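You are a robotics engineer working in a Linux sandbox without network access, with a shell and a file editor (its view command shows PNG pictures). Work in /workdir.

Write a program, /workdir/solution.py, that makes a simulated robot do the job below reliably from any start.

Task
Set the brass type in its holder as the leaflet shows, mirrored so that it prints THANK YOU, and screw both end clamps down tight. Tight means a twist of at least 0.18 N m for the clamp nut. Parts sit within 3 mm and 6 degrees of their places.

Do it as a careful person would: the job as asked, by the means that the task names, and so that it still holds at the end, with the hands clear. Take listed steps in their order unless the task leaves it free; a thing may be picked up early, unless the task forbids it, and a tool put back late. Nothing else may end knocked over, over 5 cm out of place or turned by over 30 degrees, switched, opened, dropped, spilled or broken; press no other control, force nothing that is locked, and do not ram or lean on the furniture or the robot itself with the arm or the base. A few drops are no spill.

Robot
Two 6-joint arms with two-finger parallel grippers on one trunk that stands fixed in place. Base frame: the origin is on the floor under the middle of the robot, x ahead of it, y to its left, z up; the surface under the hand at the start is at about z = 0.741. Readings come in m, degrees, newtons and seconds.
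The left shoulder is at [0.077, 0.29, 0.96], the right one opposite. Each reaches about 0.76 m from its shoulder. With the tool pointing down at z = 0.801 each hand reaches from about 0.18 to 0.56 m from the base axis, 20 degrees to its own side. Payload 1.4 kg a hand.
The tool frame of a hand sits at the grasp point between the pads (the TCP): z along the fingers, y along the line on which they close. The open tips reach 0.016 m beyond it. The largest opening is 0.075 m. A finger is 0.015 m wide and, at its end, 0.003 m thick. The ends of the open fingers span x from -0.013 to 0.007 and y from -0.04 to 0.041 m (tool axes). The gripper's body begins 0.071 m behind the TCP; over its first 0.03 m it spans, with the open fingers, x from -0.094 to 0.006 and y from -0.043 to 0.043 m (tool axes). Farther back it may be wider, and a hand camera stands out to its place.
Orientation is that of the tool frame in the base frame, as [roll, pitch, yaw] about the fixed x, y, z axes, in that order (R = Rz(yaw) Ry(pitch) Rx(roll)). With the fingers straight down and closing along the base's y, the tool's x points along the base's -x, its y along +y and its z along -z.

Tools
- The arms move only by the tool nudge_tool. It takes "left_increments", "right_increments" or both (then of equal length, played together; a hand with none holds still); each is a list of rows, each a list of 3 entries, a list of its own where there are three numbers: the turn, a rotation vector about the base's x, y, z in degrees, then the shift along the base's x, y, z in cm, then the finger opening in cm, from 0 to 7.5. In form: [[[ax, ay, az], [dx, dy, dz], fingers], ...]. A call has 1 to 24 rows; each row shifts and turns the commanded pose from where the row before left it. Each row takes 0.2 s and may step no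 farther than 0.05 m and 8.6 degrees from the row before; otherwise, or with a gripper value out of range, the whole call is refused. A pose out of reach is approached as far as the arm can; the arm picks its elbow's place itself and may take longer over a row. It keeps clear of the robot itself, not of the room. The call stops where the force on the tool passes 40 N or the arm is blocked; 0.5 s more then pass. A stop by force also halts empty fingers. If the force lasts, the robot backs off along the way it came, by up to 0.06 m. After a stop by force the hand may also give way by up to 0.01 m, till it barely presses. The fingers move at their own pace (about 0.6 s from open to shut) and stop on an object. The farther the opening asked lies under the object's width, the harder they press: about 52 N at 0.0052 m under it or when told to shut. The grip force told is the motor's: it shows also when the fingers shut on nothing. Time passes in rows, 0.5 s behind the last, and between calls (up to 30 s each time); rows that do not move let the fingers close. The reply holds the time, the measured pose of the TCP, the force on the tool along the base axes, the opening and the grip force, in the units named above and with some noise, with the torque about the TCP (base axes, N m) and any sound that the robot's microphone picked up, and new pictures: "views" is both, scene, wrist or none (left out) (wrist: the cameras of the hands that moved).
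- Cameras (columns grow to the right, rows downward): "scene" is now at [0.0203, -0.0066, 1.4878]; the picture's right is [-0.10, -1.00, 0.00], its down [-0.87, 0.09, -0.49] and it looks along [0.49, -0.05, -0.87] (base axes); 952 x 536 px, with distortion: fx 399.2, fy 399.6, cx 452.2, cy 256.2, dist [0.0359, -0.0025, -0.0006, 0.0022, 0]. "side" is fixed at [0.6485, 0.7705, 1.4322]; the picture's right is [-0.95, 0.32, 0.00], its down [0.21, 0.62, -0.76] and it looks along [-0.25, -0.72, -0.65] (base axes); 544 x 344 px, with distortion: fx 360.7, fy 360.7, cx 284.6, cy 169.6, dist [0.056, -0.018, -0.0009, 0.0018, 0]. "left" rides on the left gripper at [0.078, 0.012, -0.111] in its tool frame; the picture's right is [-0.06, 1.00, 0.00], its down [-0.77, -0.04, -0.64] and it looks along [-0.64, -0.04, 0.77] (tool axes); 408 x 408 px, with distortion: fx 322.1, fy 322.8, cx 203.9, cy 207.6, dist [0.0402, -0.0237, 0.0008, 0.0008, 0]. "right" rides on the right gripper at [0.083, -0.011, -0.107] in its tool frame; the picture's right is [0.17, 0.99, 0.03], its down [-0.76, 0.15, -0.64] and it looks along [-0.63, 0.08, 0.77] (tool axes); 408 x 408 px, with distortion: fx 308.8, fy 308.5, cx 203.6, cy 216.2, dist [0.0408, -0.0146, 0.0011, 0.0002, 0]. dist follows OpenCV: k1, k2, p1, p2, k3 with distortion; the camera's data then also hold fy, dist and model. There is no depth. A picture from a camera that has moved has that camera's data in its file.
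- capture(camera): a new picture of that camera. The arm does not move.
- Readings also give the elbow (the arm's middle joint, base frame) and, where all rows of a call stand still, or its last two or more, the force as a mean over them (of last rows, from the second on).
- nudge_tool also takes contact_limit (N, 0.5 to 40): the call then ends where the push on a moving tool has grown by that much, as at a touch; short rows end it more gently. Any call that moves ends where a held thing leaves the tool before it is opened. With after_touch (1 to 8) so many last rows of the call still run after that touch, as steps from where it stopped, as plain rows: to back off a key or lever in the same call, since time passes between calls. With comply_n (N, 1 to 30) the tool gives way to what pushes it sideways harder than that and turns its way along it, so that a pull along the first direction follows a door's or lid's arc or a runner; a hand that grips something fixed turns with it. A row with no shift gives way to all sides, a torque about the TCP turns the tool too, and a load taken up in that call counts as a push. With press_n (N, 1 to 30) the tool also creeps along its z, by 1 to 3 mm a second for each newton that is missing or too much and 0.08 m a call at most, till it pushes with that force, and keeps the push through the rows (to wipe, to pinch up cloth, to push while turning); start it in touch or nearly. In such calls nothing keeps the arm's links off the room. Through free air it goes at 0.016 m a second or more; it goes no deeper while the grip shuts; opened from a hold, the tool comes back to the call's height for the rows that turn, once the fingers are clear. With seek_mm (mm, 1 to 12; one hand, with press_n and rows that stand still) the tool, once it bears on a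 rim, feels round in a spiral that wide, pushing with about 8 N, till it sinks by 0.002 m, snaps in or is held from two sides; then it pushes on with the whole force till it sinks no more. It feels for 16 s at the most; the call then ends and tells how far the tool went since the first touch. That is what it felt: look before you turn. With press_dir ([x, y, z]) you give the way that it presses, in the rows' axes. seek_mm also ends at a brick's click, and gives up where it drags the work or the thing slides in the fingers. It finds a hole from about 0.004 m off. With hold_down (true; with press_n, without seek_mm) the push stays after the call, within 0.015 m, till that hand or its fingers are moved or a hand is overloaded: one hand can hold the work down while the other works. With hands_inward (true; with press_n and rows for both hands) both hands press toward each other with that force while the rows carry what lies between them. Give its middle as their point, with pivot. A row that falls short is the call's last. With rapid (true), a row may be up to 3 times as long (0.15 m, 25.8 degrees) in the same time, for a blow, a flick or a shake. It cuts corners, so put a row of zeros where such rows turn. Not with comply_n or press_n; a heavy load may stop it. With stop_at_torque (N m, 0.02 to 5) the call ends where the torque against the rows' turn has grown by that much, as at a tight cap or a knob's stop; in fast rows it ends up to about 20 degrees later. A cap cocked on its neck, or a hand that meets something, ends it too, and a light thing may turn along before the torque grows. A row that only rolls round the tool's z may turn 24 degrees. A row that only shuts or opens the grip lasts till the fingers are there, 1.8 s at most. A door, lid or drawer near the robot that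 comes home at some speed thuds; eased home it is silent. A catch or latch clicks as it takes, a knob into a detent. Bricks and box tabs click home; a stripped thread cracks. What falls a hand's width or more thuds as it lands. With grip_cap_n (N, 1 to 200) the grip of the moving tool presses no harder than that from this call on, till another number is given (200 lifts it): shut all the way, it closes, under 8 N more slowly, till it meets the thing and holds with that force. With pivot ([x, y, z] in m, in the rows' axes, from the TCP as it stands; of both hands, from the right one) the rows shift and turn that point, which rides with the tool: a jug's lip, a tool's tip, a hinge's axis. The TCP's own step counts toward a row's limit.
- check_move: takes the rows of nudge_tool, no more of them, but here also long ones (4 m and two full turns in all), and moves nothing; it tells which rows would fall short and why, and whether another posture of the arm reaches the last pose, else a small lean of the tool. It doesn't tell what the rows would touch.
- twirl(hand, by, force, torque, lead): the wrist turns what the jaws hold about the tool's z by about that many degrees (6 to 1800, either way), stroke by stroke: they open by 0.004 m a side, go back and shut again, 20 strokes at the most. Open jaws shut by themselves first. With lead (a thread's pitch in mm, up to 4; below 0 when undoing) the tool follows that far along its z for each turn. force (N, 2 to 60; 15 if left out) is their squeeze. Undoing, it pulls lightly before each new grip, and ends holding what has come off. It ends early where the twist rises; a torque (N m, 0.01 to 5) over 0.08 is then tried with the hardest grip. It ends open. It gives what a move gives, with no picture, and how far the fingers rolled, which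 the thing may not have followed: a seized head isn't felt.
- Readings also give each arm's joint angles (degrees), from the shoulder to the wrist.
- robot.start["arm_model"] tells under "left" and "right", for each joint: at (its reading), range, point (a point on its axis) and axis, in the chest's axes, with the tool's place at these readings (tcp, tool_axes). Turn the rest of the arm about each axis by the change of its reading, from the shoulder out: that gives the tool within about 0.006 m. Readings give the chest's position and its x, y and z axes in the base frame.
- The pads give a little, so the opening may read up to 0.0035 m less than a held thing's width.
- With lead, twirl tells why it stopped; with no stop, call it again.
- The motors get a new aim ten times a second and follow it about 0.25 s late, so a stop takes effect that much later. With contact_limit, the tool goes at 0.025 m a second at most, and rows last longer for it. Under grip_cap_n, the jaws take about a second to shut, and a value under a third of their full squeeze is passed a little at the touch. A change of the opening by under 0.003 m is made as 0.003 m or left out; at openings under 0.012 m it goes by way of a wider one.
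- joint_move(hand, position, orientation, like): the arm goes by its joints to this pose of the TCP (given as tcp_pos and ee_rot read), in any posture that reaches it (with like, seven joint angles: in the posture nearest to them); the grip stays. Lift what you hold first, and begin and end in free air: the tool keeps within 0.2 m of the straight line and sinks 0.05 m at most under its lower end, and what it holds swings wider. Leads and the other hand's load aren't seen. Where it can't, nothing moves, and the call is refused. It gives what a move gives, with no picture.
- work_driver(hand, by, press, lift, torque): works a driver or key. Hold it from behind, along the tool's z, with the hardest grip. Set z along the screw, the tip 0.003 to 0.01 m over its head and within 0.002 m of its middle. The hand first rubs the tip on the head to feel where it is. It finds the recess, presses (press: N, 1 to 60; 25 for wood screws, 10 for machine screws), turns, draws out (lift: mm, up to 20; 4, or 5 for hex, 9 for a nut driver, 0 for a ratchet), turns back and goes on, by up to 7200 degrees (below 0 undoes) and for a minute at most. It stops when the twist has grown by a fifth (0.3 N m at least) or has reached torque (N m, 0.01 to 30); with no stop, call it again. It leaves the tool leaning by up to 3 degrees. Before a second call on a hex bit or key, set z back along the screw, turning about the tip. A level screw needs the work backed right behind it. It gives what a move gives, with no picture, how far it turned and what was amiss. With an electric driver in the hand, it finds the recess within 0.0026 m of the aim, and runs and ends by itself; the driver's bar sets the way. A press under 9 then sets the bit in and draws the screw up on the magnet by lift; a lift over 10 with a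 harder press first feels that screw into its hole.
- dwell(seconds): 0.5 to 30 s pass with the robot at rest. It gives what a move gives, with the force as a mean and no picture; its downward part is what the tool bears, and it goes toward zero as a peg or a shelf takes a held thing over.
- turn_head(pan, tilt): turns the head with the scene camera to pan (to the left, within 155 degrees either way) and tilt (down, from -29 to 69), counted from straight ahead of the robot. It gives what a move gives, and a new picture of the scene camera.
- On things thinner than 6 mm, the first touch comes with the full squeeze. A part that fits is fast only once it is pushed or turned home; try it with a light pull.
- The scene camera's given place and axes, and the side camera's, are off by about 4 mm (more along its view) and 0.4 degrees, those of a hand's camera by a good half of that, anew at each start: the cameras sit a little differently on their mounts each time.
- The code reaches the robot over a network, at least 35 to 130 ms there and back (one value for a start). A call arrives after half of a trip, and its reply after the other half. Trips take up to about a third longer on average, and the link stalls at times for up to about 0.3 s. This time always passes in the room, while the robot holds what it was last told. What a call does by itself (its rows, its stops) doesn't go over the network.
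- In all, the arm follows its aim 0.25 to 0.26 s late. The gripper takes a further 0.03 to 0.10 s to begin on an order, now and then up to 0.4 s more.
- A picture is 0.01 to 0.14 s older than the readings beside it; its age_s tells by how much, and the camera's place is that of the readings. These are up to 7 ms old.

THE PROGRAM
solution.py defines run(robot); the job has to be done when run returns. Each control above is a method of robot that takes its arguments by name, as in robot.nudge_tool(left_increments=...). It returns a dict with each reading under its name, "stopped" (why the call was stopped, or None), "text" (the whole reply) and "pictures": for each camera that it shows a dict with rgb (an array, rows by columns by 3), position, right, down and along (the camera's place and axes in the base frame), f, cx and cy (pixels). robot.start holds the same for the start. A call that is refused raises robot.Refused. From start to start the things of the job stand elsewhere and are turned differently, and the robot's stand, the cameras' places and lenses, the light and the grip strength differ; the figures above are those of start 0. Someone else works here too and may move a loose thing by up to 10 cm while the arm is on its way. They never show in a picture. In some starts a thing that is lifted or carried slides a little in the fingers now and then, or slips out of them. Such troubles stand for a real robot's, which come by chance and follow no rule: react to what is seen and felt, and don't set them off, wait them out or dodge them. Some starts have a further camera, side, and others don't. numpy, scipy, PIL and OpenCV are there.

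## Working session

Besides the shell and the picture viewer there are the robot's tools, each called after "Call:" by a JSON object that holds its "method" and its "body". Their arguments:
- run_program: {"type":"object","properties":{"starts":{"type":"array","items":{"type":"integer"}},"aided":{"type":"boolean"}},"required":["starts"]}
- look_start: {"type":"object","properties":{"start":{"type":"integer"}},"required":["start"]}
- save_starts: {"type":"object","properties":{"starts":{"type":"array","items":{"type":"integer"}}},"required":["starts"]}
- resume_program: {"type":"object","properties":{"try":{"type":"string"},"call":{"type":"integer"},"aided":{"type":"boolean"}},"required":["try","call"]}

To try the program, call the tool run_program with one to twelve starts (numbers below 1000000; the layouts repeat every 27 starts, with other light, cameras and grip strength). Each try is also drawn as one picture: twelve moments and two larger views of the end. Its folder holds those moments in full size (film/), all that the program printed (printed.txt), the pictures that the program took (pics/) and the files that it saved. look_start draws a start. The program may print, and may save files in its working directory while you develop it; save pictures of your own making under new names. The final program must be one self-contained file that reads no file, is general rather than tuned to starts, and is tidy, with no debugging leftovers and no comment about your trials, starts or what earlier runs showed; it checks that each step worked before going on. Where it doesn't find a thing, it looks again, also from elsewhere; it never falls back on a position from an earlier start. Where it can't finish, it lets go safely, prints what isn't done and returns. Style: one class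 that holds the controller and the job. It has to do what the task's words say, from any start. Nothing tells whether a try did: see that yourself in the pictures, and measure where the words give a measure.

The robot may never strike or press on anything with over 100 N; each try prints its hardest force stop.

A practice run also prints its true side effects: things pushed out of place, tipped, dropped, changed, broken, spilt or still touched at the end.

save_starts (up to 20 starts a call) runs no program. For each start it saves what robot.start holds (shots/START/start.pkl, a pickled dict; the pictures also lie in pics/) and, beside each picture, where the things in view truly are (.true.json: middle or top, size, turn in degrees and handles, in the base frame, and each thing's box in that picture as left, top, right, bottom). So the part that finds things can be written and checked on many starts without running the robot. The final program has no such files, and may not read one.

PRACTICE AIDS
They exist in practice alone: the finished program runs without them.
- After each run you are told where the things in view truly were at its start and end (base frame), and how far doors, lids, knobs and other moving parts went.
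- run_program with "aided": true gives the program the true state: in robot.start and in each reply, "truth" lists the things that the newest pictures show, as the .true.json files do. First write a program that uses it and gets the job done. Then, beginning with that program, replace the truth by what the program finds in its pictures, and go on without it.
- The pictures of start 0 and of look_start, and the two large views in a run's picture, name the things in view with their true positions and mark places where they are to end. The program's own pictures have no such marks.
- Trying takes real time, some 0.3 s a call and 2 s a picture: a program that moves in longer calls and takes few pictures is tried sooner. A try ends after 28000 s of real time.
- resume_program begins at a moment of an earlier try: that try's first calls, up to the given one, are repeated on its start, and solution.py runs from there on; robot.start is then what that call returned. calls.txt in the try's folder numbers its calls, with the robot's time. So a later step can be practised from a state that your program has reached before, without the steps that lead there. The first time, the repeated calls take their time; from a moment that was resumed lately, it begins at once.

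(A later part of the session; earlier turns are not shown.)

```bash
cd /workdir && cat src/30_vision.py src/35_bench.py
```

```text
# ---------------------------------------------------------------- pictures

def make_view(picture):
    axes = Rotation.from_matrix(np.c_[picture["right"], picture["down"], picture["along"]]).as_matrix()
    focal = np.array([picture["f"], picture.get("fy", picture["f"])], float)
    return Record(image=np.asarray(picture["rgb"], np.float32), pose=pose(picture["position"], axes), focal=focal,
                  centre=np.array([picture["cx"], picture["cy"]], float),
                  lens=np.array(picture.get("dist", np.zeros(5)), float), blockers=[])


def project(view, points):
    """Pixels of points given in the camera's frame."""
    flat = np.clip(points[..., :2] / np.maximum(points[..., 2:], 1e-3), -2, 2)
    x, y = flat[..., 0], flat[..., 1]
    k1, k2, p1, p2, k3 = view.lens
    r2 = x * x + y * y
    gain = 1 + r2 * (k1 + r2 * (k2 + r2 * k3))
    bent = np.stack([x * gain + 2 * p1 * x * y + p2 * (r2 + 2 * x * x),
                     y * gain + p1 * (r2 + 2 * y * y) + 2 * p2 * x * y], -1)
    return bent * view.focal + view.centre


def in_sight(view, points, blockers=(), margin=1.5 * MM, border=4):
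    """Which of the points, given in the camera's frame, show in the picture."""
    pixels = project(view, points)
    seen = (np.abs(points[..., :2]).max(-1) < 1.6 * points[..., 2]) & (points[..., 2] > 0.02)
    seen &= ((pixels > border) & (pixels < np.array(view.image.shape[1::-1]) - 1 - border)).all(-1)
    for frame, planes in [*view.blockers, *blockers]:
        local = inverse(frame)
        seen[seen] = ~hidden(local[:3, 3], apply(local, points[seen]), planes, margin)
    return seen


def sample(image, pixels):
    pixels = pixels.astype(np.float32)
    return cv2.remap(image, pixels[..., 0], pixels[..., 1], cv2.INTER_CUBIC, borderMode=cv2.BORDER_REPLICATE)


def flatten(view, plane, half, step, blockers=()):
    """The picture as seen square on to the xy plane of a pose in the camera's frame; rows run along y."""
    xs, ys = (np.arange(-round(h / step), round(h / step) + 1) * step for h in np.broadcast_to(half, 2))
    grid = np.stack(np.meshgrid(xs, ys, [0.0]), -1)[:, :, 0]
    points = apply(plane, grid)
    return sample(view.image, project(view, points)), in_sight(view, points, blockers, border=1), grid


def find_edges(image, pixels, normals, looks, reach):
    """For each pixel, how far along its normal the likeliest edge lies, and its strength."""
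    offsets = np.arange(-reach - 2, reach + 2.01, 0.5)
    along = normals[:, ::-1] * [-1, 1]
    line = pixels[:, None] + offsets[:, None] * normals[:, None]
    profile = np.mean([sample(image, line + side * along[:, None]) for side in (-1.2, 0, 1.2)], 0)
    slope = 2 * gaussian_filter1d(profile, 1.3, axis=1, order=1, mode="nearest")
    strength = np.where(looks[:, None] == PLAIN, np.linalg.norm(slope, axis=2),
                        np.einsum("nkc,nc->nk", slope, EDGE_COLOUR[looks]))
    inner = strength[:, 1:-1]
    peak = (inner > strength[:, :-2]) & (inner >= strength[:, 2:]) & (np.abs(offsets[1:-1]) <= reach)
    score = np.where(peak, inner, 0) * np.exp(-(offsets[1:-1] / reach) ** 2)
    rows, best = np.arange(len(pixels)), score.argmax(1)
    before, top, after = (strength[rows, best + k] for k in range(3))
    fine = 0.25 * (before - after) / np.minimum(before - 2 * top + after, -1e-9)
    return offsets[best + 1] + np.clip(fine, -0.5, 0.5), np.where(score.max(1) > 0, top, 0)


def fit_shape(view, outline, guess, spread, blockers=(), reaches=(5, 4, 3, 2, 2)):
    """Fits a shape's edges to the picture, starting from its guessed pose in the camera's frame.

    Spread is the covariance of the guess. The result holds the pose, the information that the picture
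    gives on it, the number of edge points in sight and the share of them that were found.
    """
    prior, estimate = np.linalg.inv(spread), guess
    for reach in reaches:
        eye = inverse(estimate)[:3, 3]
        seen = in_sight(view, apply(estimate, outline.edges[:, :3]), blockers)
        for planes in outline.solids:
            seen &= ~hidden(eye, outline.edges[:, :3], planes, -0.05 * MM)
        edges = outline.edges[seen]
        if len(edges) < 8:
            return Record(pose=guess, information=np.zeros((6, 6)), count=0, share=0.0)
        points, looks = edges[:, :3], edges[:, 6].astype(int)
        pixels = project(view, apply(estimate, points))
        moves = np.stack([project(view, apply(estimate, points + 1e-5 * e)) - pixels for e in np.eye(3)], 2) / 1e-5
        normals = unit(np.einsum("nij,nj->ni", moves, edges[:, 3:6]))[:, ::-1] * [-1, 1]
        pull = np.einsum("ni,nij->nj", normals, moves)
        jacobian = np.c_[pull, np.cross(points, pull)]
        offsets, strength = find_edges(view.image, pixels, normals, looks, reach)
        trust = edges[:, 7] * np.clip((strength - 2) / 8, 0, 1)
        if (looks == PALE).any():
            gaps = np.linalg.norm(pixels[:, None] - pixels[looks == PALE], axis=2).min(1)
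            trust *= (looks == PALE) | (gaps > reach + 1.5)
        astray, step = between(guess, estimate), np.zeros(6)
        for scale in np.geomspace(reach, reach / 4, 5):
            weights = trust / (1 + ((offsets - jacobian @ step) / scale) ** 2) ** 2 / (0.3 * reach) ** 2
            information = (jacobian * weights[:, None]).T @ jacobian
            step = np.linalg.solve(information + prior, jacobian.T @ (weights * offsets) - prior @ astray)
        estimate = estimate @ screw(step)
    found = (np.abs(offsets - jacobian @ step) < 0.9) & (strength > 3)
    return Record(pose=estimate, information=information, count=len(edges),
                  share=float(np.average(found, weights=edges[:, 7])))


def correlate(feature, valid, template, mask):
    """Normalised correlation of a masked template with the valid part of a feature picture."""
    def slide(picture, kernel):
        return cv2.matchTemplate(picture.astype(np.float32), kernel.astype(np.float32), cv2.TM_CCORR)

    feature = (feature - feature[valid].mean()) * valid
    count = np.maximum(slide(valid, mask), 1)
    mean, level = slide(feature, mask) / count, slide(valid, template * mask) / count
    variance = np.maximum(slide(feature ** 2, mask) / count - mean ** 2, 0)
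    contrast = np.maximum(slide(valid, template ** 2 * mask) / count - level ** 2, 1e-3)
    score = (slide(feature, template * mask) / count - mean * level) / np.sqrt((variance + 1e-3) * contrast)
    return score * np.clip(count / mask.sum() / 0.85, 0, 1)


def paint(rings, yaw, half, step):
    """Outlines, turned by yaw and filled, on the same grid as a flattened picture."""
    size, fine = 2 * round(half / step) + 1, 4
    canvas = np.zeros((size * fine, size * fine), np.uint8)
    turn = rotation(yaw * EZ)[:2, :2]
    cv2.fillPoly(canvas, [np.round(16 * ((np.asarray(r) @ turn.T / step + size / 2) * fine - 0.5)).astype(np.int32)
                          for r in rings], 255, shift=4)
    return cv2.resize(canvas, (size, size), interpolation=cv2.INTER_AREA).astype(np.float32) / 255


def best_match(feature, valid, grid, templates):
    """The score, yaw and place of the best of the (yaw, template, mask) triples."""
    best = (-1.0, 0.0, np.zeros(3))
    for yaw, template, mask in templates if valid.any() else ():
        scores = correlate(feature, valid, template, mask)
        row, column = np.unravel_index(scores.argmax(), scores.shape)
        if scores[row, column] > best[0]:
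            best = (float(scores[row, column]), yaw, grid[row + len(mask) // 2, column + len(mask) // 2])
    return best


def greenness(image):
    return np.log((image[..., 1] + 8).clip(1) / (image[..., 0] + 8).clip(1))


def match_type(view, foot, radius, names, yaws=np.arange(36) * 10 * DEG):
    """Scores each letter near a guessed foot pose in the camera's frame; gives name: (score, pose)."""
    step, half = 0.8 * MM, 14.4 * MM
    image, valid, grid = flatten(view, foot @ pose(TYPE_HEIGHT * EZ), radius + half, step)
    feature = np.sqrt(image[..., :2].mean(2).clip(0) / 255) * 4
    result = {}
    for name in names:
        rings = [MM * np.array(ring) for ring in GLYPHS[name]]
        wide, deep = TYPE_WIDTH[name] / 2 - 0.3 * MM, TYPE_DEPTH / 2 - 0.8 * MM
        templates = ((yaw, cv2.GaussianBlur(paint(rings, yaw, half, step), None, 0.7),
                      paint([rectangle(-wide, wide, -deep, deep)], yaw, half, step)) for yaw in yaws)
        score, yaw, place = best_match(feature, valid, grid, templates)
        result[name] = (score, foot @ upright(place, yaw))
    return result


def match_nut(view, foot, radius):
    step, half = 0.8 * MM, 17.6 * MM
    image, valid, grid = flatten(view, foot @ pose(NUT_HEIGHT * EZ), radius + half, step)
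    feature = np.log(image[..., 0].clip(0) + 15) - 1.5 * greenness(image).clip(0, None)
    ring = paint([arc(0, 0, NUT_RADIUS), arc(0, 0, NUT_HOLE)], 0, half, step)
    mask = paint([arc(0, 0, 16.5 * MM)], 0, half, step) + 4 * paint([arc(0, 0, 5 * MM)], 0, half, step)
    score, _, place = best_match(feature, valid, grid, [(0, cv2.GaussianBlur(ring, None, 0.7), mask)])
    return score, foot @ pose(place)


def match_clamp(view, middle, radius):
    """Finds the clamp's dark outline near a guessed pose of its middle; gives the score and the middle's pose."""
    step, half = 1.2 * MM, 39.6 * MM
    top = middle @ pose(CLAMP_HEIGHT * EZ)
    image, valid, grid = flatten(view, top, radius + half, step)
    feature = -np.log(image[..., 1].clip(0) + 15) - 1.5 * greenness(image).clip(0, None)
    eye, length = inverse(top)[:3, 3], (CLAMP_NOSE + CLAMP_TAIL) / 2
    box = corners((-length, length), (-CLAMP_WIDTH / 2, CLAMP_WIDTH / 2), (-CLAMP_HEIGHT, 0))
    templates = []
    for yaw in np.arange(30) * 6 * DEG:
        points = box @ rotation(yaw * EZ).T
        shadow = (eye + (points - eye) * eye[2] / (eye[2] - points[:, 2:]))[:, :2]
        body = paint([shadow[ConvexHull(shadow).vertices]], 0, half, step)
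        templates.append((yaw, body, cv2.dilate(body, np.ones((9, 9), np.uint8))))
    score, yaw, place = best_match(feature, valid, grid, templates)
    return score, middle @ upright(place, yaw)


def hole_contrast(view, clamp):
    """How much darker than its rim the picture is where a clamp of this pose would have its hole."""
    image, valid, grid = flatten(view, clamp @ pose(CLAMP_HEIGHT * EZ), 8 * MM, 0.5 * MM)
    radius = np.linalg.norm(grid, axis=2)
    hole, rim = valid & (radius < 2.8 * MM), valid & (radius > 4.8 * MM) & (radius < 7.5 * MM)
    if hole.sum() < 30 or rim.sum() < 60:
        return None
    return float(np.log((np.median(image[rim]) + 6) / (image[hole].mean() + 6)))



# ---------------------------------------------------------------- the bench as the head camera sees it

SLACK = np.diag(np.repeat([1.5 * MM, 0.5 * DEG], 3) ** 2)
MAP_STEP, MAP_HALF, MAP_MIDDLE = 2 * MM, (0.36, 0.66), 0.54 * EX


def bench_map(view, camera, height):
    """The picture laid on a level plane, with how unlike the bench each cell looks (0 to 1)."""
    plane = pose(MAP_MIDDLE + height * EZ)
    image, valid, grid = flatten(view, inverse(camera) @ plane, MAP_HALF, MAP_STEP)
    tint = greenness(image)
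    usual = np.median(tint[valid & (tint > 0.5 * np.percentile(tint[valid], 85))])
    return Record(image=image, points=apply(plane, grid), odd=np.where(valid, np.clip(1.7 - 2 * tint / usual, 0, 1), 1),
                  light=np.median(image[valid & (tint > 0.8 * usual)], 0))


def map_cells(points):
    """The rows and columns of a bench map under the points."""
    cells = np.round((points[..., :2] - MAP_MIDDLE[:2] + MAP_HALF) / MAP_STEP).astype(int)
    cells = np.clip(cells, 0, np.round(2 * np.array(MAP_HALF) / MAP_STEP).astype(int))
    return cells[..., 1], cells[..., 0]


def disc(radius):
    size = 2 * round(radius / MAP_STEP) + 1
    return cv2.getStructuringElement(cv2.MORPH_ELLIPSE, (size, size))


def silhouette(bench, eye, points):
    """The cells of the map that the convex hull of the points covers, seen from the eye."""
    level = bench.points[0, 0, 2]
    rows, columns = map_cells(eye + (points - eye) * (eye[2] - level) / (eye[2] - points[:, 2:]))
    cover = np.zeros(bench.odd.shape, np.uint8)
    cv2.fillConvexPoly(cover, cv2.convexHull(np.c_[columns, rows].astype(np.int32)), 1)
    return cover


def guess_holder(bench):
    """The pose of a plate that lies on the bench behind a red stripe, or None."""
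    red = (greenness(bench.image) < -0.5) & (bench.image[..., 0] > 1.6 * bench.image[..., 2])
    count, labels = cv2.connectedComponents(red.astype(np.uint8))
    inside = corners(np.linspace(-1, 1, 24) * (PLATE_END - 6 * MM), np.array([-1, 0, 1]) * (PLATE_SIDE - 7 * MM), (0,))
    outside = corners(np.linspace(-1, 1, 24) * PLATE_END, np.array([-1, 1]) * (PLATE_SIDE + 16 * MM), (0,))
    best, found = 0.55, None
    for stripe in (bench.points[labels == label] for label in range(1, count)):
        if not 30 < len(stripe) < 250:
            continue
        along = np.linalg.eigh(np.cov(stripe[:, :2].T))[1][:, 1]
        for yaw in np.arctan2(along[1], along[0]) + np.array([0, 180])[:, None].repeat(7, 1).ravel() * DEG \
                + np.tile(np.arange(-3, 4), 2) * DEG:
            guess = upright(stripe.mean(0), yaw) @ pose((PLATE_SIDE + STRIPE_INSIDE) / 2 * EY)
            score = np.subtract(*(bench.odd[map_cells(apply(guess, part))].mean() for part in (inside, outside)))
            if score > best:
                best, found = score, guess
    return found


def fit_holder(view, guess, spread, blockers):
    """Fits the holder's edges; from a rough guess, first its outline against the bench."""
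    scale, doubt = view.focal[0] / np.linalg.norm(guess[:3, 3]), np.sqrt(np.trace(spread[:3, :3]))
    if doubt > 4 * MM:
        tinted = Record(**{**vars(view), "image": np.dstack([150 * greenness(view.image).clip(-0.6, 0.5)] * 3)})
        reaches = np.geomspace(np.clip(scale * 2.5 * doubt, 8, 40), 5, 6).round()
        guess = fit_shape(tinted, PLATE_OUTLINE, guess, spread + SLACK, blockers, reaches).pose
    return fit_shape(view, HOLDER, guess, 4 * spread + SLACK, blockers, (7, 5, 4, 3, 2, 2))


def tall_things(bench, covered):
    """The cells that big things cover, such as the leaflet and the proof card, beyond the bench's near side."""
    clear = cv2.morphologyEx((bench.odd < 0.5).astype(np.uint8) | covered, cv2.MORPH_OPEN, disc(4 * MM))
    _, labels, sizes, _ = cv2.connectedComponentsWithStats(clear)
    other = (labels != 1 + sizes[1:, cv2.CC_STAT_AREA].argmax()).astype(np.uint8)
    big = cv2.dilate(cv2.morphologyEx(other, cv2.MORPH_OPEN, disc(26 * MM)), disc(12 * MM)) & other
    return big, big & (np.cumsum(1 - other, axis=1) > 20)


def loose_things(bench, known):
    """Places where something of a part's size lies that the known cells do not account for."""
    evidence = np.where(cv2.dilate(known, disc(3 * MM)), 0, bench.odd).astype(np.float32)
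    evidence = cv2.morphologyEx(evidence, cv2.MORPH_OPEN, disc(4 * MM))
    density = cv2.GaussianBlur(evidence, None, 6 * MM / MAP_STEP)
    places = []
    while density.max() > 0.35 and len(places) < 30:
        places.append(bench.points[np.unravel_index(density.argmax(), density.shape)])
        density[np.linalg.norm(bench.points - places[-1], axis=2) < 27 * MM] = 0
    return places
```

```bash
cd /workdir && cat src/40_arm.py src/50_settings.py src/60_control.py src/90_run.py dev/build.py dev/logger.py dev/core.py
```

```text
# ---------------------------------------------------------------- arm kinematics

MOVING_JOINTS = [0, 1, 3, 4, 5, 6]
# What is unknown about an arm: its stand's shift and tilt, and each joint's offset and passing play.
STAND, OFFSET, PLAY = slice(0, 5), slice(5, 11), slice(11, 17)
PLAY_SIZE = np.array([0.12, 0.08, 0.08, 0.14, 0.16, 0.12]) * DEG
ARM_SIGMA = np.r_[np.array([10, 4, 10]) * MM, np.array([0.6, 1.6, 0.6, 2, 2, 4.5, 1.6, 2.5]) * DEG, PLAY_SIZE]
BACKLASH = np.array([0.19, 0, 0, 0, 0, 0]) * DEG


def make_chain(model, chest):
    """An arm's six joints in the base frame; the axes of the last two meet at the wrist."""
    def rows(key):
        return np.array(model[key], float)[MOVING_JOINTS]

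    points, axes = apply(chest, rows("point")), unit(rows("axis")) @ chest[:3, :3].T
    tool = chest @ pose(model["tcp"], Rotation.from_matrix(np.transpose(model["tool_axes"])).as_matrix())
    return Record(zero=rows("at") * DEG, limits=rows("range") * DEG, points=points, axes=axes, tool=tool,
                  wrist=points[5] + axes[5] * (axes[5] @ (points[4] - points[5])))


def forward(chain, joints):
    frame = chain.tool
    for axis, point, angle in zip(chain.axes[::-1], chain.points[::-1], (joints - chain.zero)[::-1]):
        frame = turned(frame, axis * angle, point)
    return frame


def angle_about(axis, first, second):
    sine = axis @ (first[[1, 2, 0]] * second[[2, 0, 1]] - first[[2, 0, 1]] * second[[1, 2, 0]])
    return np.arctan2(sine, first @ second - (first @ axis) * (second @ axis))


def solve_joints(chain, tool):
    """The joint angles, elbow up, that give the tool's pose; None beyond the stretched arm."""
    axes, points, normal = chain.axes, chain.points, chain.axes[1]
    motion = tool @ inverse(chain.tool)
    swing = angle_about(axes[0], chain.wrist - points[0], apply(motion, chain.wrist) - points[0])
    motion = turned(motion, -swing * axes[0], points[0])
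    turn = motion[:3, :3]
    pitch = angle_about(normal, axes[5], turn @ axes[5])
    turn = rotation(-pitch * normal) @ turn
    side = angle_about(axes[4], axes[5], turn @ axes[5])
    roll = angle_about(axes[5], axes[4], rotation(-side * axes[4]) @ turn @ axes[4])
    span = apply(motion, chain.wrist) - rotation(pitch * normal) @ (chain.wrist - points[3]) - points[1]
    upper, fore = points[2] - points[1], points[3] - points[2]
    cosine = (span @ span - upper @ upper - fore @ fore) / (2 * np.linalg.norm(upper) * np.linalg.norm(fore))
    if abs(cosine) >= 1:
        return None
    elbow = np.arccos(cosine) - angle_about(normal, upper, fore)
    shoulder = angle_about(normal, upper + rotation(elbow * normal) @ fore, span)
    return wrap(chain.zero + [swing, shoulder, elbow, pitch - shoulder - elbow, side, roll])


def freedom(chain, joints):
    """The least angle by which the joints could still turn before a limit or the stretched elbow."""
    if joints is None:
        return -1.0
    return min((joints - chain.limits[:, 0]).min(), (chain.limits[:, 1] - joints).min(), (joints[2] - 20 * DEG) / 2)


def mismatch(tool, target):
    """The shift and turn from the tool to the target in base axes."""
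    return np.r_[target[:3, 3] - tool[:3, 3], rotation_vector(target[:3, :3] @ tool[:3, :3].T)]


def slopes_at(chain, joints, point):
    """How a point of the tool shifts, and the tool turns, with each joint."""
    tool = forward(chain, joints) @ pose(point)
    return np.transpose([mismatch(tool, forward(chain, joints + step) @ pose(point)) for step in 1e-5 * np.eye(6)]) / 1e-5


def stand_of(chain, errors):
    return pose(chain.points[0]) @ screw(np.r_[errors[STAND], 0]) @ pose(-chain.points[0])


def true_pose(chain, errors, joints):
    """Where the tool truly is at these joint readings."""
    return stand_of(chain, errors) @ forward(chain, joints + errors[OFFSET] + errors[PLAY])


def readings_for(chain, errors, tool):
    """The joint readings at which the tool truly has this pose, or None."""
    joints = solve_joints(chain, inverse(stand_of(chain, errors)) @ tool)
    return None if joints is None else joints - errors[OFFSET] - errors[PLAY]


# ---------------------------------------------------------------- the running estimate of everything unknown

def add_unknowns(belief, mean, sigma):
    """Adds independent unknowns to the estimate and gives their slots."""
    slots = len(belief.mean) + np.arange(len(mean))
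    belief.mean, belief.spread = np.pad(belief.mean, (0, len(mean))), np.pad(belief.spread, (0, len(mean)))
    reset_unknowns(belief, slots, mean, sigma)
    return slots


def reset_unknowns(belief, slots, mean, sigma):
    fade_unknowns(belief, slots, np.zeros(len(slots)), sigma)
    belief.mean[slots] = mean


def fade_unknowns(belief, slots, kept, sigma):
    """Keeps only a share of what is known on these unknowns, which scatter about zero."""
    belief.mean[slots] *= kept
    belief.spread[slots] *= kept[:, None]
    belief.spread[:, slots] *= kept
    belief.spread[slots, slots] += (1 - kept ** 2) * np.square(sigma)


def linearise(predict, mean, slots):
    """A predicted pose and how it shifts and turns with each of the slots."""
    centre, columns = predict(mean), []
    for slot in slots:
        nudged = mean.copy()
        nudged[slot] += 1e-5
        columns.append(between(centre, predict(nudged)) / 1e-5)
    return centre, np.transpose(columns)


def foresee(belief, predict, slots):
    """A predicted pose and its covariance."""
    centre, slopes = linearise(predict, belief.mean, slots)
    return centre, slopes @ belief.spread[np.ix_(slots, slots)] @ slopes.T


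def assimilate(belief, predict, slots, measured, information, gate=60):
    """Updates the estimate with a measured pose unless that is too far from the predicted one."""
    strengths, directions = np.linalg.eigh((information + information.T) / 2)
    whiten, mean = (directions * np.sqrt(strengths.clip(0))).T, belief.mean
    for _ in range(2):
        centre, slopes = linearise(predict, mean, slots)
        surprise = whiten @ (between(centre, measured) + slopes @ (mean - belief.mean)[slots])
        slopes = whiten @ slopes
        cross = belief.spread[:, slots] @ slopes.T
        inner = np.linalg.inv(slopes @ cross[slots] + np.eye(6))
        mean = belief.mean + cross @ inner @ surprise
    oddness = surprise @ inner @ surprise
    if oddness < gate:
        spread = belief.spread - cross @ inner @ cross.T
        belief.mean, belief.spread = mean, (spread + spread.T) / 2
    return oddness


def blunted(fit, shift, turn, depth=0.0):
    """A fit's information, less what a shape's own faults put in doubt; depth is a share of the distance."""
    floor = np.diag(np.r_[np.full(3, shift), np.broadcast_to(turn, 3)] ** 2)
    eye = depth * inverse(fit.pose)[:3, 3]
    floor[:3, :3] += np.outer(eye, eye)
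    return fit.information @ np.linalg.inv(np.eye(6) + floor @ fit.information)


# ---------------------------------------------------------------- settings

FULL_OPENING = 75 * MM
# How far each joint's command must lead it when it turns up and when it turns down.
FRICTION_LAG = np.array([[0.32, 0.8, 0.55, 0.42, 0.45, 0.45], [-0.32, -1.1, -0.6, -0.4, -0.45, -0.45]]) * DEG
MOUNT_SPREAD = np.diag([2 * MM, 2 * MM, 3 * MM, 0.12 * DEG, 0.12 * DEG, 0.12 * DEG]) ** 2
HEAD_DIRECTIONS = ((0, 58), (18, 52), (-18, 52), (0, 68))


# ---------------------------------------------------------------- the controller and the job

class Unfinished(Exception):
    """A step that cannot be carried out."""


class Typesetter:
    """Moves both arms, keeps the estimate of the bench up to date and does the job step by step."""

    def __init__(self, robot):
        self.robot = robot
        self.belief = Record(mean=np.zeros(0), spread=np.zeros((0, 0)))
        self.arms = [self.make_arm(hand, side) for hand, side in (("left", 1), ("right", -1))]
        self.bench_slot = add_unknowns(self.belief, [0.741], [10 * MM])
        self.head_slots = add_unknowns(self.belief, np.zeros(6), np.r_[3 * MM, 3 * MM, 5 * MM, np.full(3, 0.3 * DEG)])
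        self.holder_slots = add_unknowns(self.belief, np.zeros(3), np.ones(3))
        self.parts, self.tall, self.room = [], None, None
        self.take_readings(robot.start)

    def make_arm(self, hand, side):
        start = self.robot.start
        chain = make_chain(start["arm_model"][hand], pose(start["chest position"], np.transpose(start["chest axes"])))
        arm = Record(hand=hand, side=side, chain=chain, slots=add_unknowns(self.belief, ARM_MEAN, ARM_SIGMA),
                     joints=chain.zero, command=chain.zero, lag=FRICTION_LAG.copy(), opening=FULL_OPENING,
                     mount=None, mount_spread=MOUNT_SPREAD, parked=False, held=None, grip=None)
        for swing, reach in ((-40, 0.42), (0, 0.35)):
            joints = solve_joints(chain, self.polar_pose(arm, (side * swing * DEG, reach, 0.8, 0, 0)))
            assimilate(self.belief, lambda mean: true_pose(chain, mean[arm.slots], joints), arm.slots,
                       forward(chain, joints), np.diag([1, 1, 1, 0, 0, 0]) / (7 * MM) ** 2)
        return arm

    # ------------------------------------------------------------ readings and estimates

    def call(self, control, **arguments):
        reply = getattr(self.robot, control)(**arguments)
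        self.take_readings(reply)
        return reply

    def take_readings(self, reply):
        for arm in self.arms:
            if arm.hand + "_tcp_pos" not in reply:
                continue
            arm.reading = pose(reply[arm.hand + "_tcp_pos"],
                               Rotation.from_euler("xyz", reply[arm.hand + "_ee_rot"], degrees=True).as_matrix())
            coarse = np.array(reply[arm.hand + "_joint angles"])[MOVING_JOINTS] * DEG
            joints = solve_joints(arm.chain, arm.reading)
            if joints is None or np.abs(joints - coarse).max() > 0.4 * DEG:
                joints = coarse
            moved = (np.abs(joints - arm.joints) - 0.15 * DEG).clip(0)
            kept = np.exp(-moved / (4 * DEG) - moved.sum() / (60 * DEG))
            fade_unknowns(self.belief, arm.slots[PLAY], kept, PLAY_SIZE)
            arm.joints, arm.width = joints, reply[arm.hand + "_width"]
            arm.force, arm.torque = np.array(reply[arm.hand + "_force"]), np.array(reply[arm.hand + "_wrist_torque"])

    def errors(self, arm):
        return self.belief.mean[arm.slots]

    def pull(self, arm):
        return np.clip((arm.command - arm.joints - arm.lag.mean(0)) / (0.3 * DEG), -1, 1)

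    def tool(self, arm, mean=None):
        errors = self.errors(arm) if mean is None else mean[arm.slots]
        return true_pose(arm.chain, errors, arm.joints, self.pull(arm))

    def bench(self, mean=None):
        return (self.belief.mean if mean is None else mean)[self.bench_slot[0]]

    def standing(self, slots, level, mean=None):
        x, y, yaw = (self.belief.mean if mean is None else mean)[slots]
        return upright((x, y, self.bench(mean) + level), yaw)

    def holder(self, mean=None):
        return self.standing(self.holder_slots, PLATE_THICKNESS, mean)

    def place_of(self, part, mean=None):
        return self.standing(part.slots, part.level, mean)

    # ------------------------------------------------------------ moving

    def polar_pose(self, arm, polar):
        """The tool's pose from its bearing and distance from the arm's stand, height, relative heading and lean."""
        bearing, reach, height, heading, lean = polar
        x, y = arm.chain.points[0, :2] + reach * np.array([np.cos(bearing), np.sin(bearing)])
        return pose((x, y, height), tool_axes(bearing + heading, lean))

    def polar_of(self, arm, tool):
        x, y = tool[:2, 3] - arm.chain.points[0, :2]
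        bearing, heading = np.arctan2(y, x), np.arctan2(-tool[0, 1], tool[1, 1])
        return np.array([bearing, np.hypot(x, y), tool[2, 3], wrap(heading - bearing), np.arctan2(-tool[2, 0], -tool[2, 2])])

    def joints_for(self, arm, tool):
        return readings_for(arm.chain, self.errors(arm), tool)

    def drive(self, arm, commands, opening=None, **options):
        """Sends one row for each of the joint commands."""
        arm.opening = arm.opening if opening is None else opening
        tools = [forward(arm.chain, joints) for joints in (arm.command, *commands)]
        steps = [mismatch(*pair) for pair in zip(tools, tools[1:])]
        rows = [[(step[3:] / DEG).tolist(), (100 * step[:3]).tolist(), 100 * arm.opening] for step in steps]
        arm.parked = False
        for first in range(0, len(rows), 24):
            arm.command = commands[min(first + 23, len(rows) - 1)]
            last = options if first + 24 >= len(rows) else {}
            reply = self.call("nudge_tool", **{arm.hand + "_increments": rows[first:first + 24]}, **last)
            if reply["stopped"]:
                raise Unfinished(f"the {arm.hand} arm was stopped: {reply['stopped']}")
        return reply

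    def eased(self, arm, path, pace):
        """Joint commands, a row apart, that start and end gently along a path of joint angles."""
        path = np.array(path)
        tools = [forward(arm.chain, joints) for joints in path]
        steps = np.array([mismatch(*pair) for pair in zip(tools, tools[1:])])
        rows = np.max([np.linalg.norm(steps[:, :3], axis=1) / (40 * MM), np.linalg.norm(steps[:, 3:], axis=1) / (7.5 * DEG),
                       np.abs(np.diff(path, axis=0)).max(1) / (7.5 * DEG)], 0) / pace
        marks = np.r_[0, np.cumsum(rows + 1e-9)]
        count = int(np.ceil(marks[-1] + 1.5))
        speeds = np.minimum(np.minimum(np.arange(1, count + 1), np.arange(count, 0, -1)), 2.5)
        reached = np.cumsum(speeds) / speeds.sum() * marks[-1]
        while np.diff(np.r_[0, reached]).max() > 1:
            speeds = np.insert(speeds, len(speeds) // 2, speeds.max())
            reached = np.cumsum(speeds) / speeds.sum() * marks[-1]
        return list(np.transpose([np.interp(reached, marks, column) for column in path.T]))

    def follow(self, arm, path, pace=1.0, opening=None, **options):
        """Leads the joints along the path, asking as much more as friction holds back, then lets the strain go."""
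        path = [arm.joints, *path]
        commands, strain = [arm.command], arm.command - arm.joints
        reached = arm.joints
        for joints in self.eased(arm, path, pace):
            rising, falling = joints > reached + 0.15 * DEG, joints < reached - 0.15 * DEG
            strain = np.where(rising, arm.lag[0], np.where(falling, arm.lag[1], strain))
            reached = np.where(rising | falling, joints, reached)
            commands.append(joints + strain)
        commands = commands[1:] + [commands[-1]] * 2 + [path[-1] + arm.lag.mean(0)]
        return self.drive(arm, commands, opening, **options)

    def park(self, arm):
        if not arm.parked:
            tool = pose((0.25, 0.45 * arm.side, 1.0), tool_axes(20 * DEG * arm.side, 0))
            self.call("joint_move", hand=arm.hand, position=tool[:3, 3].tolist(),
                      orientation=Rotation.from_matrix(tool[:3, :3]).as_euler("xyz", degrees=True).tolist())
            arm.command, arm.parked = solve_joints(arm.chain, tool), True

    # ------------------------------------------------------------ looking

    def sight(self, arm, slots, place):
        """The prediction of a thing's pose in a camera's frame (the head's if arm is a pose) and its slots."""
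        if isinstance(arm, np.ndarray):
            return (lambda mean: inverse(arm @ screw(mean[self.head_slots])) @ place(mean),
                    np.r_[self.head_slots, self.bench_slot, slots])
        return (lambda mean: arm.mount @ inverse(self.tool(arm, mean)) @ place(mean),
                np.r_[arm.slots, self.bench_slot, slots])

    def hand_view(self, arm, reply):
        view = make_view(reply["pictures"][arm.hand])
        if arm.mount is None:
            arm.mount = inverse(view.pose) @ arm.reading
        doubt = np.sqrt(np.trace(arm.mount_spread[:3, :3]))
        if arm.held is None and doubt > 0.2 * MM:
            fit = fit_shape(view, finger_shape(arm.width), arm.mount, arm.mount_spread,
                            reaches=(12, 8, 5, 3, 2, 2) if doubt > MM else (3, 2, 2))
            if fit.share > 0.6:
                arm.mount = fit.pose
                arm.mount_spread = np.linalg.inv(np.linalg.inv(arm.mount_spread) + blunted(fit, 0.2 * MM, 0.5 * DEG))
        view.blockers = hand_solids(arm.mount, arm.width)
        return view

    def see_holder(self, viewer, view, blockers=()):
        predict, slots = self.sight(viewer, self.holder_slots, self.holder)
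        guess, spread = foresee(self.belief, predict, slots)
        if in_sight(view, apply(guess, HOLDER.edges[:, :3]), blockers).sum() < 70:
            return None
        fit = fit_holder(view, guess, spread, blockers)
        if fit.share < 0.6 or assimilate(self.belief, predict, slots, fit.pose, blunted(fit, 0.2 * MM, 0.15 * DEG)) > 60:
            return None
        return fit

    def look_with_head(self, pan=0, tilt=58):
        for arm in self.arms:
            self.park(arm)
        return make_view(self.call("turn_head", pan=pan, tilt=tilt)["pictures"]["scene"])

    def find_holder(self):
        for pan, tilt in HEAD_DIRECTIONS:
            view = self.look_with_head(pan, tilt)
            guess = guess_holder(bench_map(view, view.pose, self.bench() + PLATE_THICKNESS))
            if guess is not None:
                reset_unknowns(self.belief, self.holder_slots, [*guess[:2, 3], yaw_of(guess)], [8 * MM, 8 * MM, 3 * DEG])
                if self.see_holder(view.pose, view):
                    return view
        raise Unfinished("the holder was not found")


def run(robot):
    Typesetter(robot).work()
import glob,sys
s=''.join(open(f).read() for f in sorted(glob.glob('/workdir/src/*.py')))
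if len(sys.argv)>1:
    s=s.replace('share=float(np.average(found, weights=edges[:, 7])))','share=float(np.average(found, weights=edges[:, 7])), debug=(edges, pixels, normals, offsets, weights))')
    s+='\n\n'+open('/workdir/dev/logger.py').read()+''.join('\n'+open(f).read() for f in sys.argv[1:] if f!='-')
open('/workdir/solution.py','w').write(s)
import pickle,traceback,copy
np.set_printoptions(precision=2,suppress=True,linewidth=200)
class Logged(Typesetter):
    def __init__(s,robot):
        s.log=[]; s.n=0; s.notes=open('notes.txt','w'); s.t=0
        s.rec('start',{},robot.start); super().__init__(robot)
    def say(s,*a): print(f'[{s.n} t{s.t:.0f}]',*a,file=s.notes,flush=True)
    def rec(s,name,kw,r):
        d={k:v for k,v in r.items() if k!='pictures'}
        d['pictures']={c:{k:v for k,v in p.items() if k!='rgb'} for c,p in r['pictures'].items()}
        s.log.append(dict(n=s.n,name=name,kw=kw,r=d,cmd={a.hand:a.command.copy() for a in getattr(s,'arms',[])})); s.t=r.get('t',s.t)
    def call(s,control,**kw):
        s.n+=1; r=super().call(control,**kw); s.rec(control,kw,r)
        s.log[-1]['q']={a.hand:a.joints.copy() for a in s.arms}; s.log[-1]['tool']={a.hand:s.tool(a) for a in s.arms}
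        return r
    def save(s): pickle.dump(s.log,open('log.pkl','wb'))
JOB=Logged
def run(robot):
    j=JOB(robot)
    try: j.work()
    except Exception: print(traceback.format_exc()[-900:])
    finally: j.save()
import glob as _g
for _f in sorted(_g.glob('/workdir/src/[1-5]*.py')): exec(compile(open(_f).read().replace('share=float(np.average(found, weights=edges[:, 7])))','share=float(np.average(found, weights=edges[:, 7])), debug=(edges, pixels, normals, offsets, weights))'),_f,'exec'))
import pickle,json,glob,time,sys
from mont import mont
np.set_printoptions(precision=4,suppress=True,linewidth=170)
def loadrun(run):
    L=pickle.load(open(f'/workdir/runs/{run}/log.pkl','rb'))
    F={c:sorted(glob.glob(f'/workdir/runs/{run}/pics/*_{c}.png'),key=lambda f:int(f.split('/')[-1].split('_')[0])) for c in ('left','right','scene','side')}
    k={c:0 for c in F}
    for e in L:
        for c,p in e['r']['pictures'].items():
            p['file']=F[c][k[c]]; k[c]+=1
    return L
def pic(p): return dict(p,rgb=cv2.imread(p['file'])[:,:,::-1].copy())
def read_pose(r,h): return pose(r[h+'_tcp_pos'],Rotation.from_euler('xyz',r[h+'_ee_rot'],degrees=True).as_matrix())
def tname(t):
    n=t['name']; return 'nut' if 'nut' in n else 'clamp' if 'clamp' in n else 'heart' if 'heart' in n else n.split()[1].upper() if 'letter' in n else None
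def tpose(t,z):
    P=upright([*t['centre'][:2],z],t['yaw']*DEG)
    return P@pose((CLAMP_NOSE-CLAMP_TAIL)/2*EX) if tname(t)=='clamp' else P
def draw(view,fits,sc=2,crop=None,size=None):
    i=cv2.resize(view.image[:,:,::-1].clip(0,255).astype(np.uint8),None,fx=sc,fy=sc,interpolation=cv2.INTER_CUBIC)
    for f in fits:
        if not f.count: continue
        e=f.debug[0]; px=project(view,apply(f.pose,e[:,:3])); w=f.debug[4]
        for u,k in zip(px,w): cv2.circle(i,tuple(np.round(((u+.5)*sc-.5)*16).astype(int)),14,(255,0,255) if k>.4 else (255,255,0),-1,cv2.LINE_AA,4)
    if crop is not None:
        u=((crop[:2]+.5)*sc).astype(int); r=int(crop[2]*sc); i=np.pad(i,((400,400),(400,400),(0,0)))[u[1]+400-r:u[1]+400+r,u[0]+400-r:u[0]+400+r]
    if size: i=cv2.resize(i,(size,size),interpolation=cv2.INTER_AREA)
    return i[::-1,::-1].copy()
def jac(ch,q):
    T=forward(ch,q); return np.transpose([mismatch(T,forward(ch,q+1e-6*u))/1e-6 for u in np.eye(6)])
def chains(L): return {h:make_chain(L[0]['r']['arm_model'][h],pose(L[0]['r']['chest position'])) for h in ('left','right')}
```

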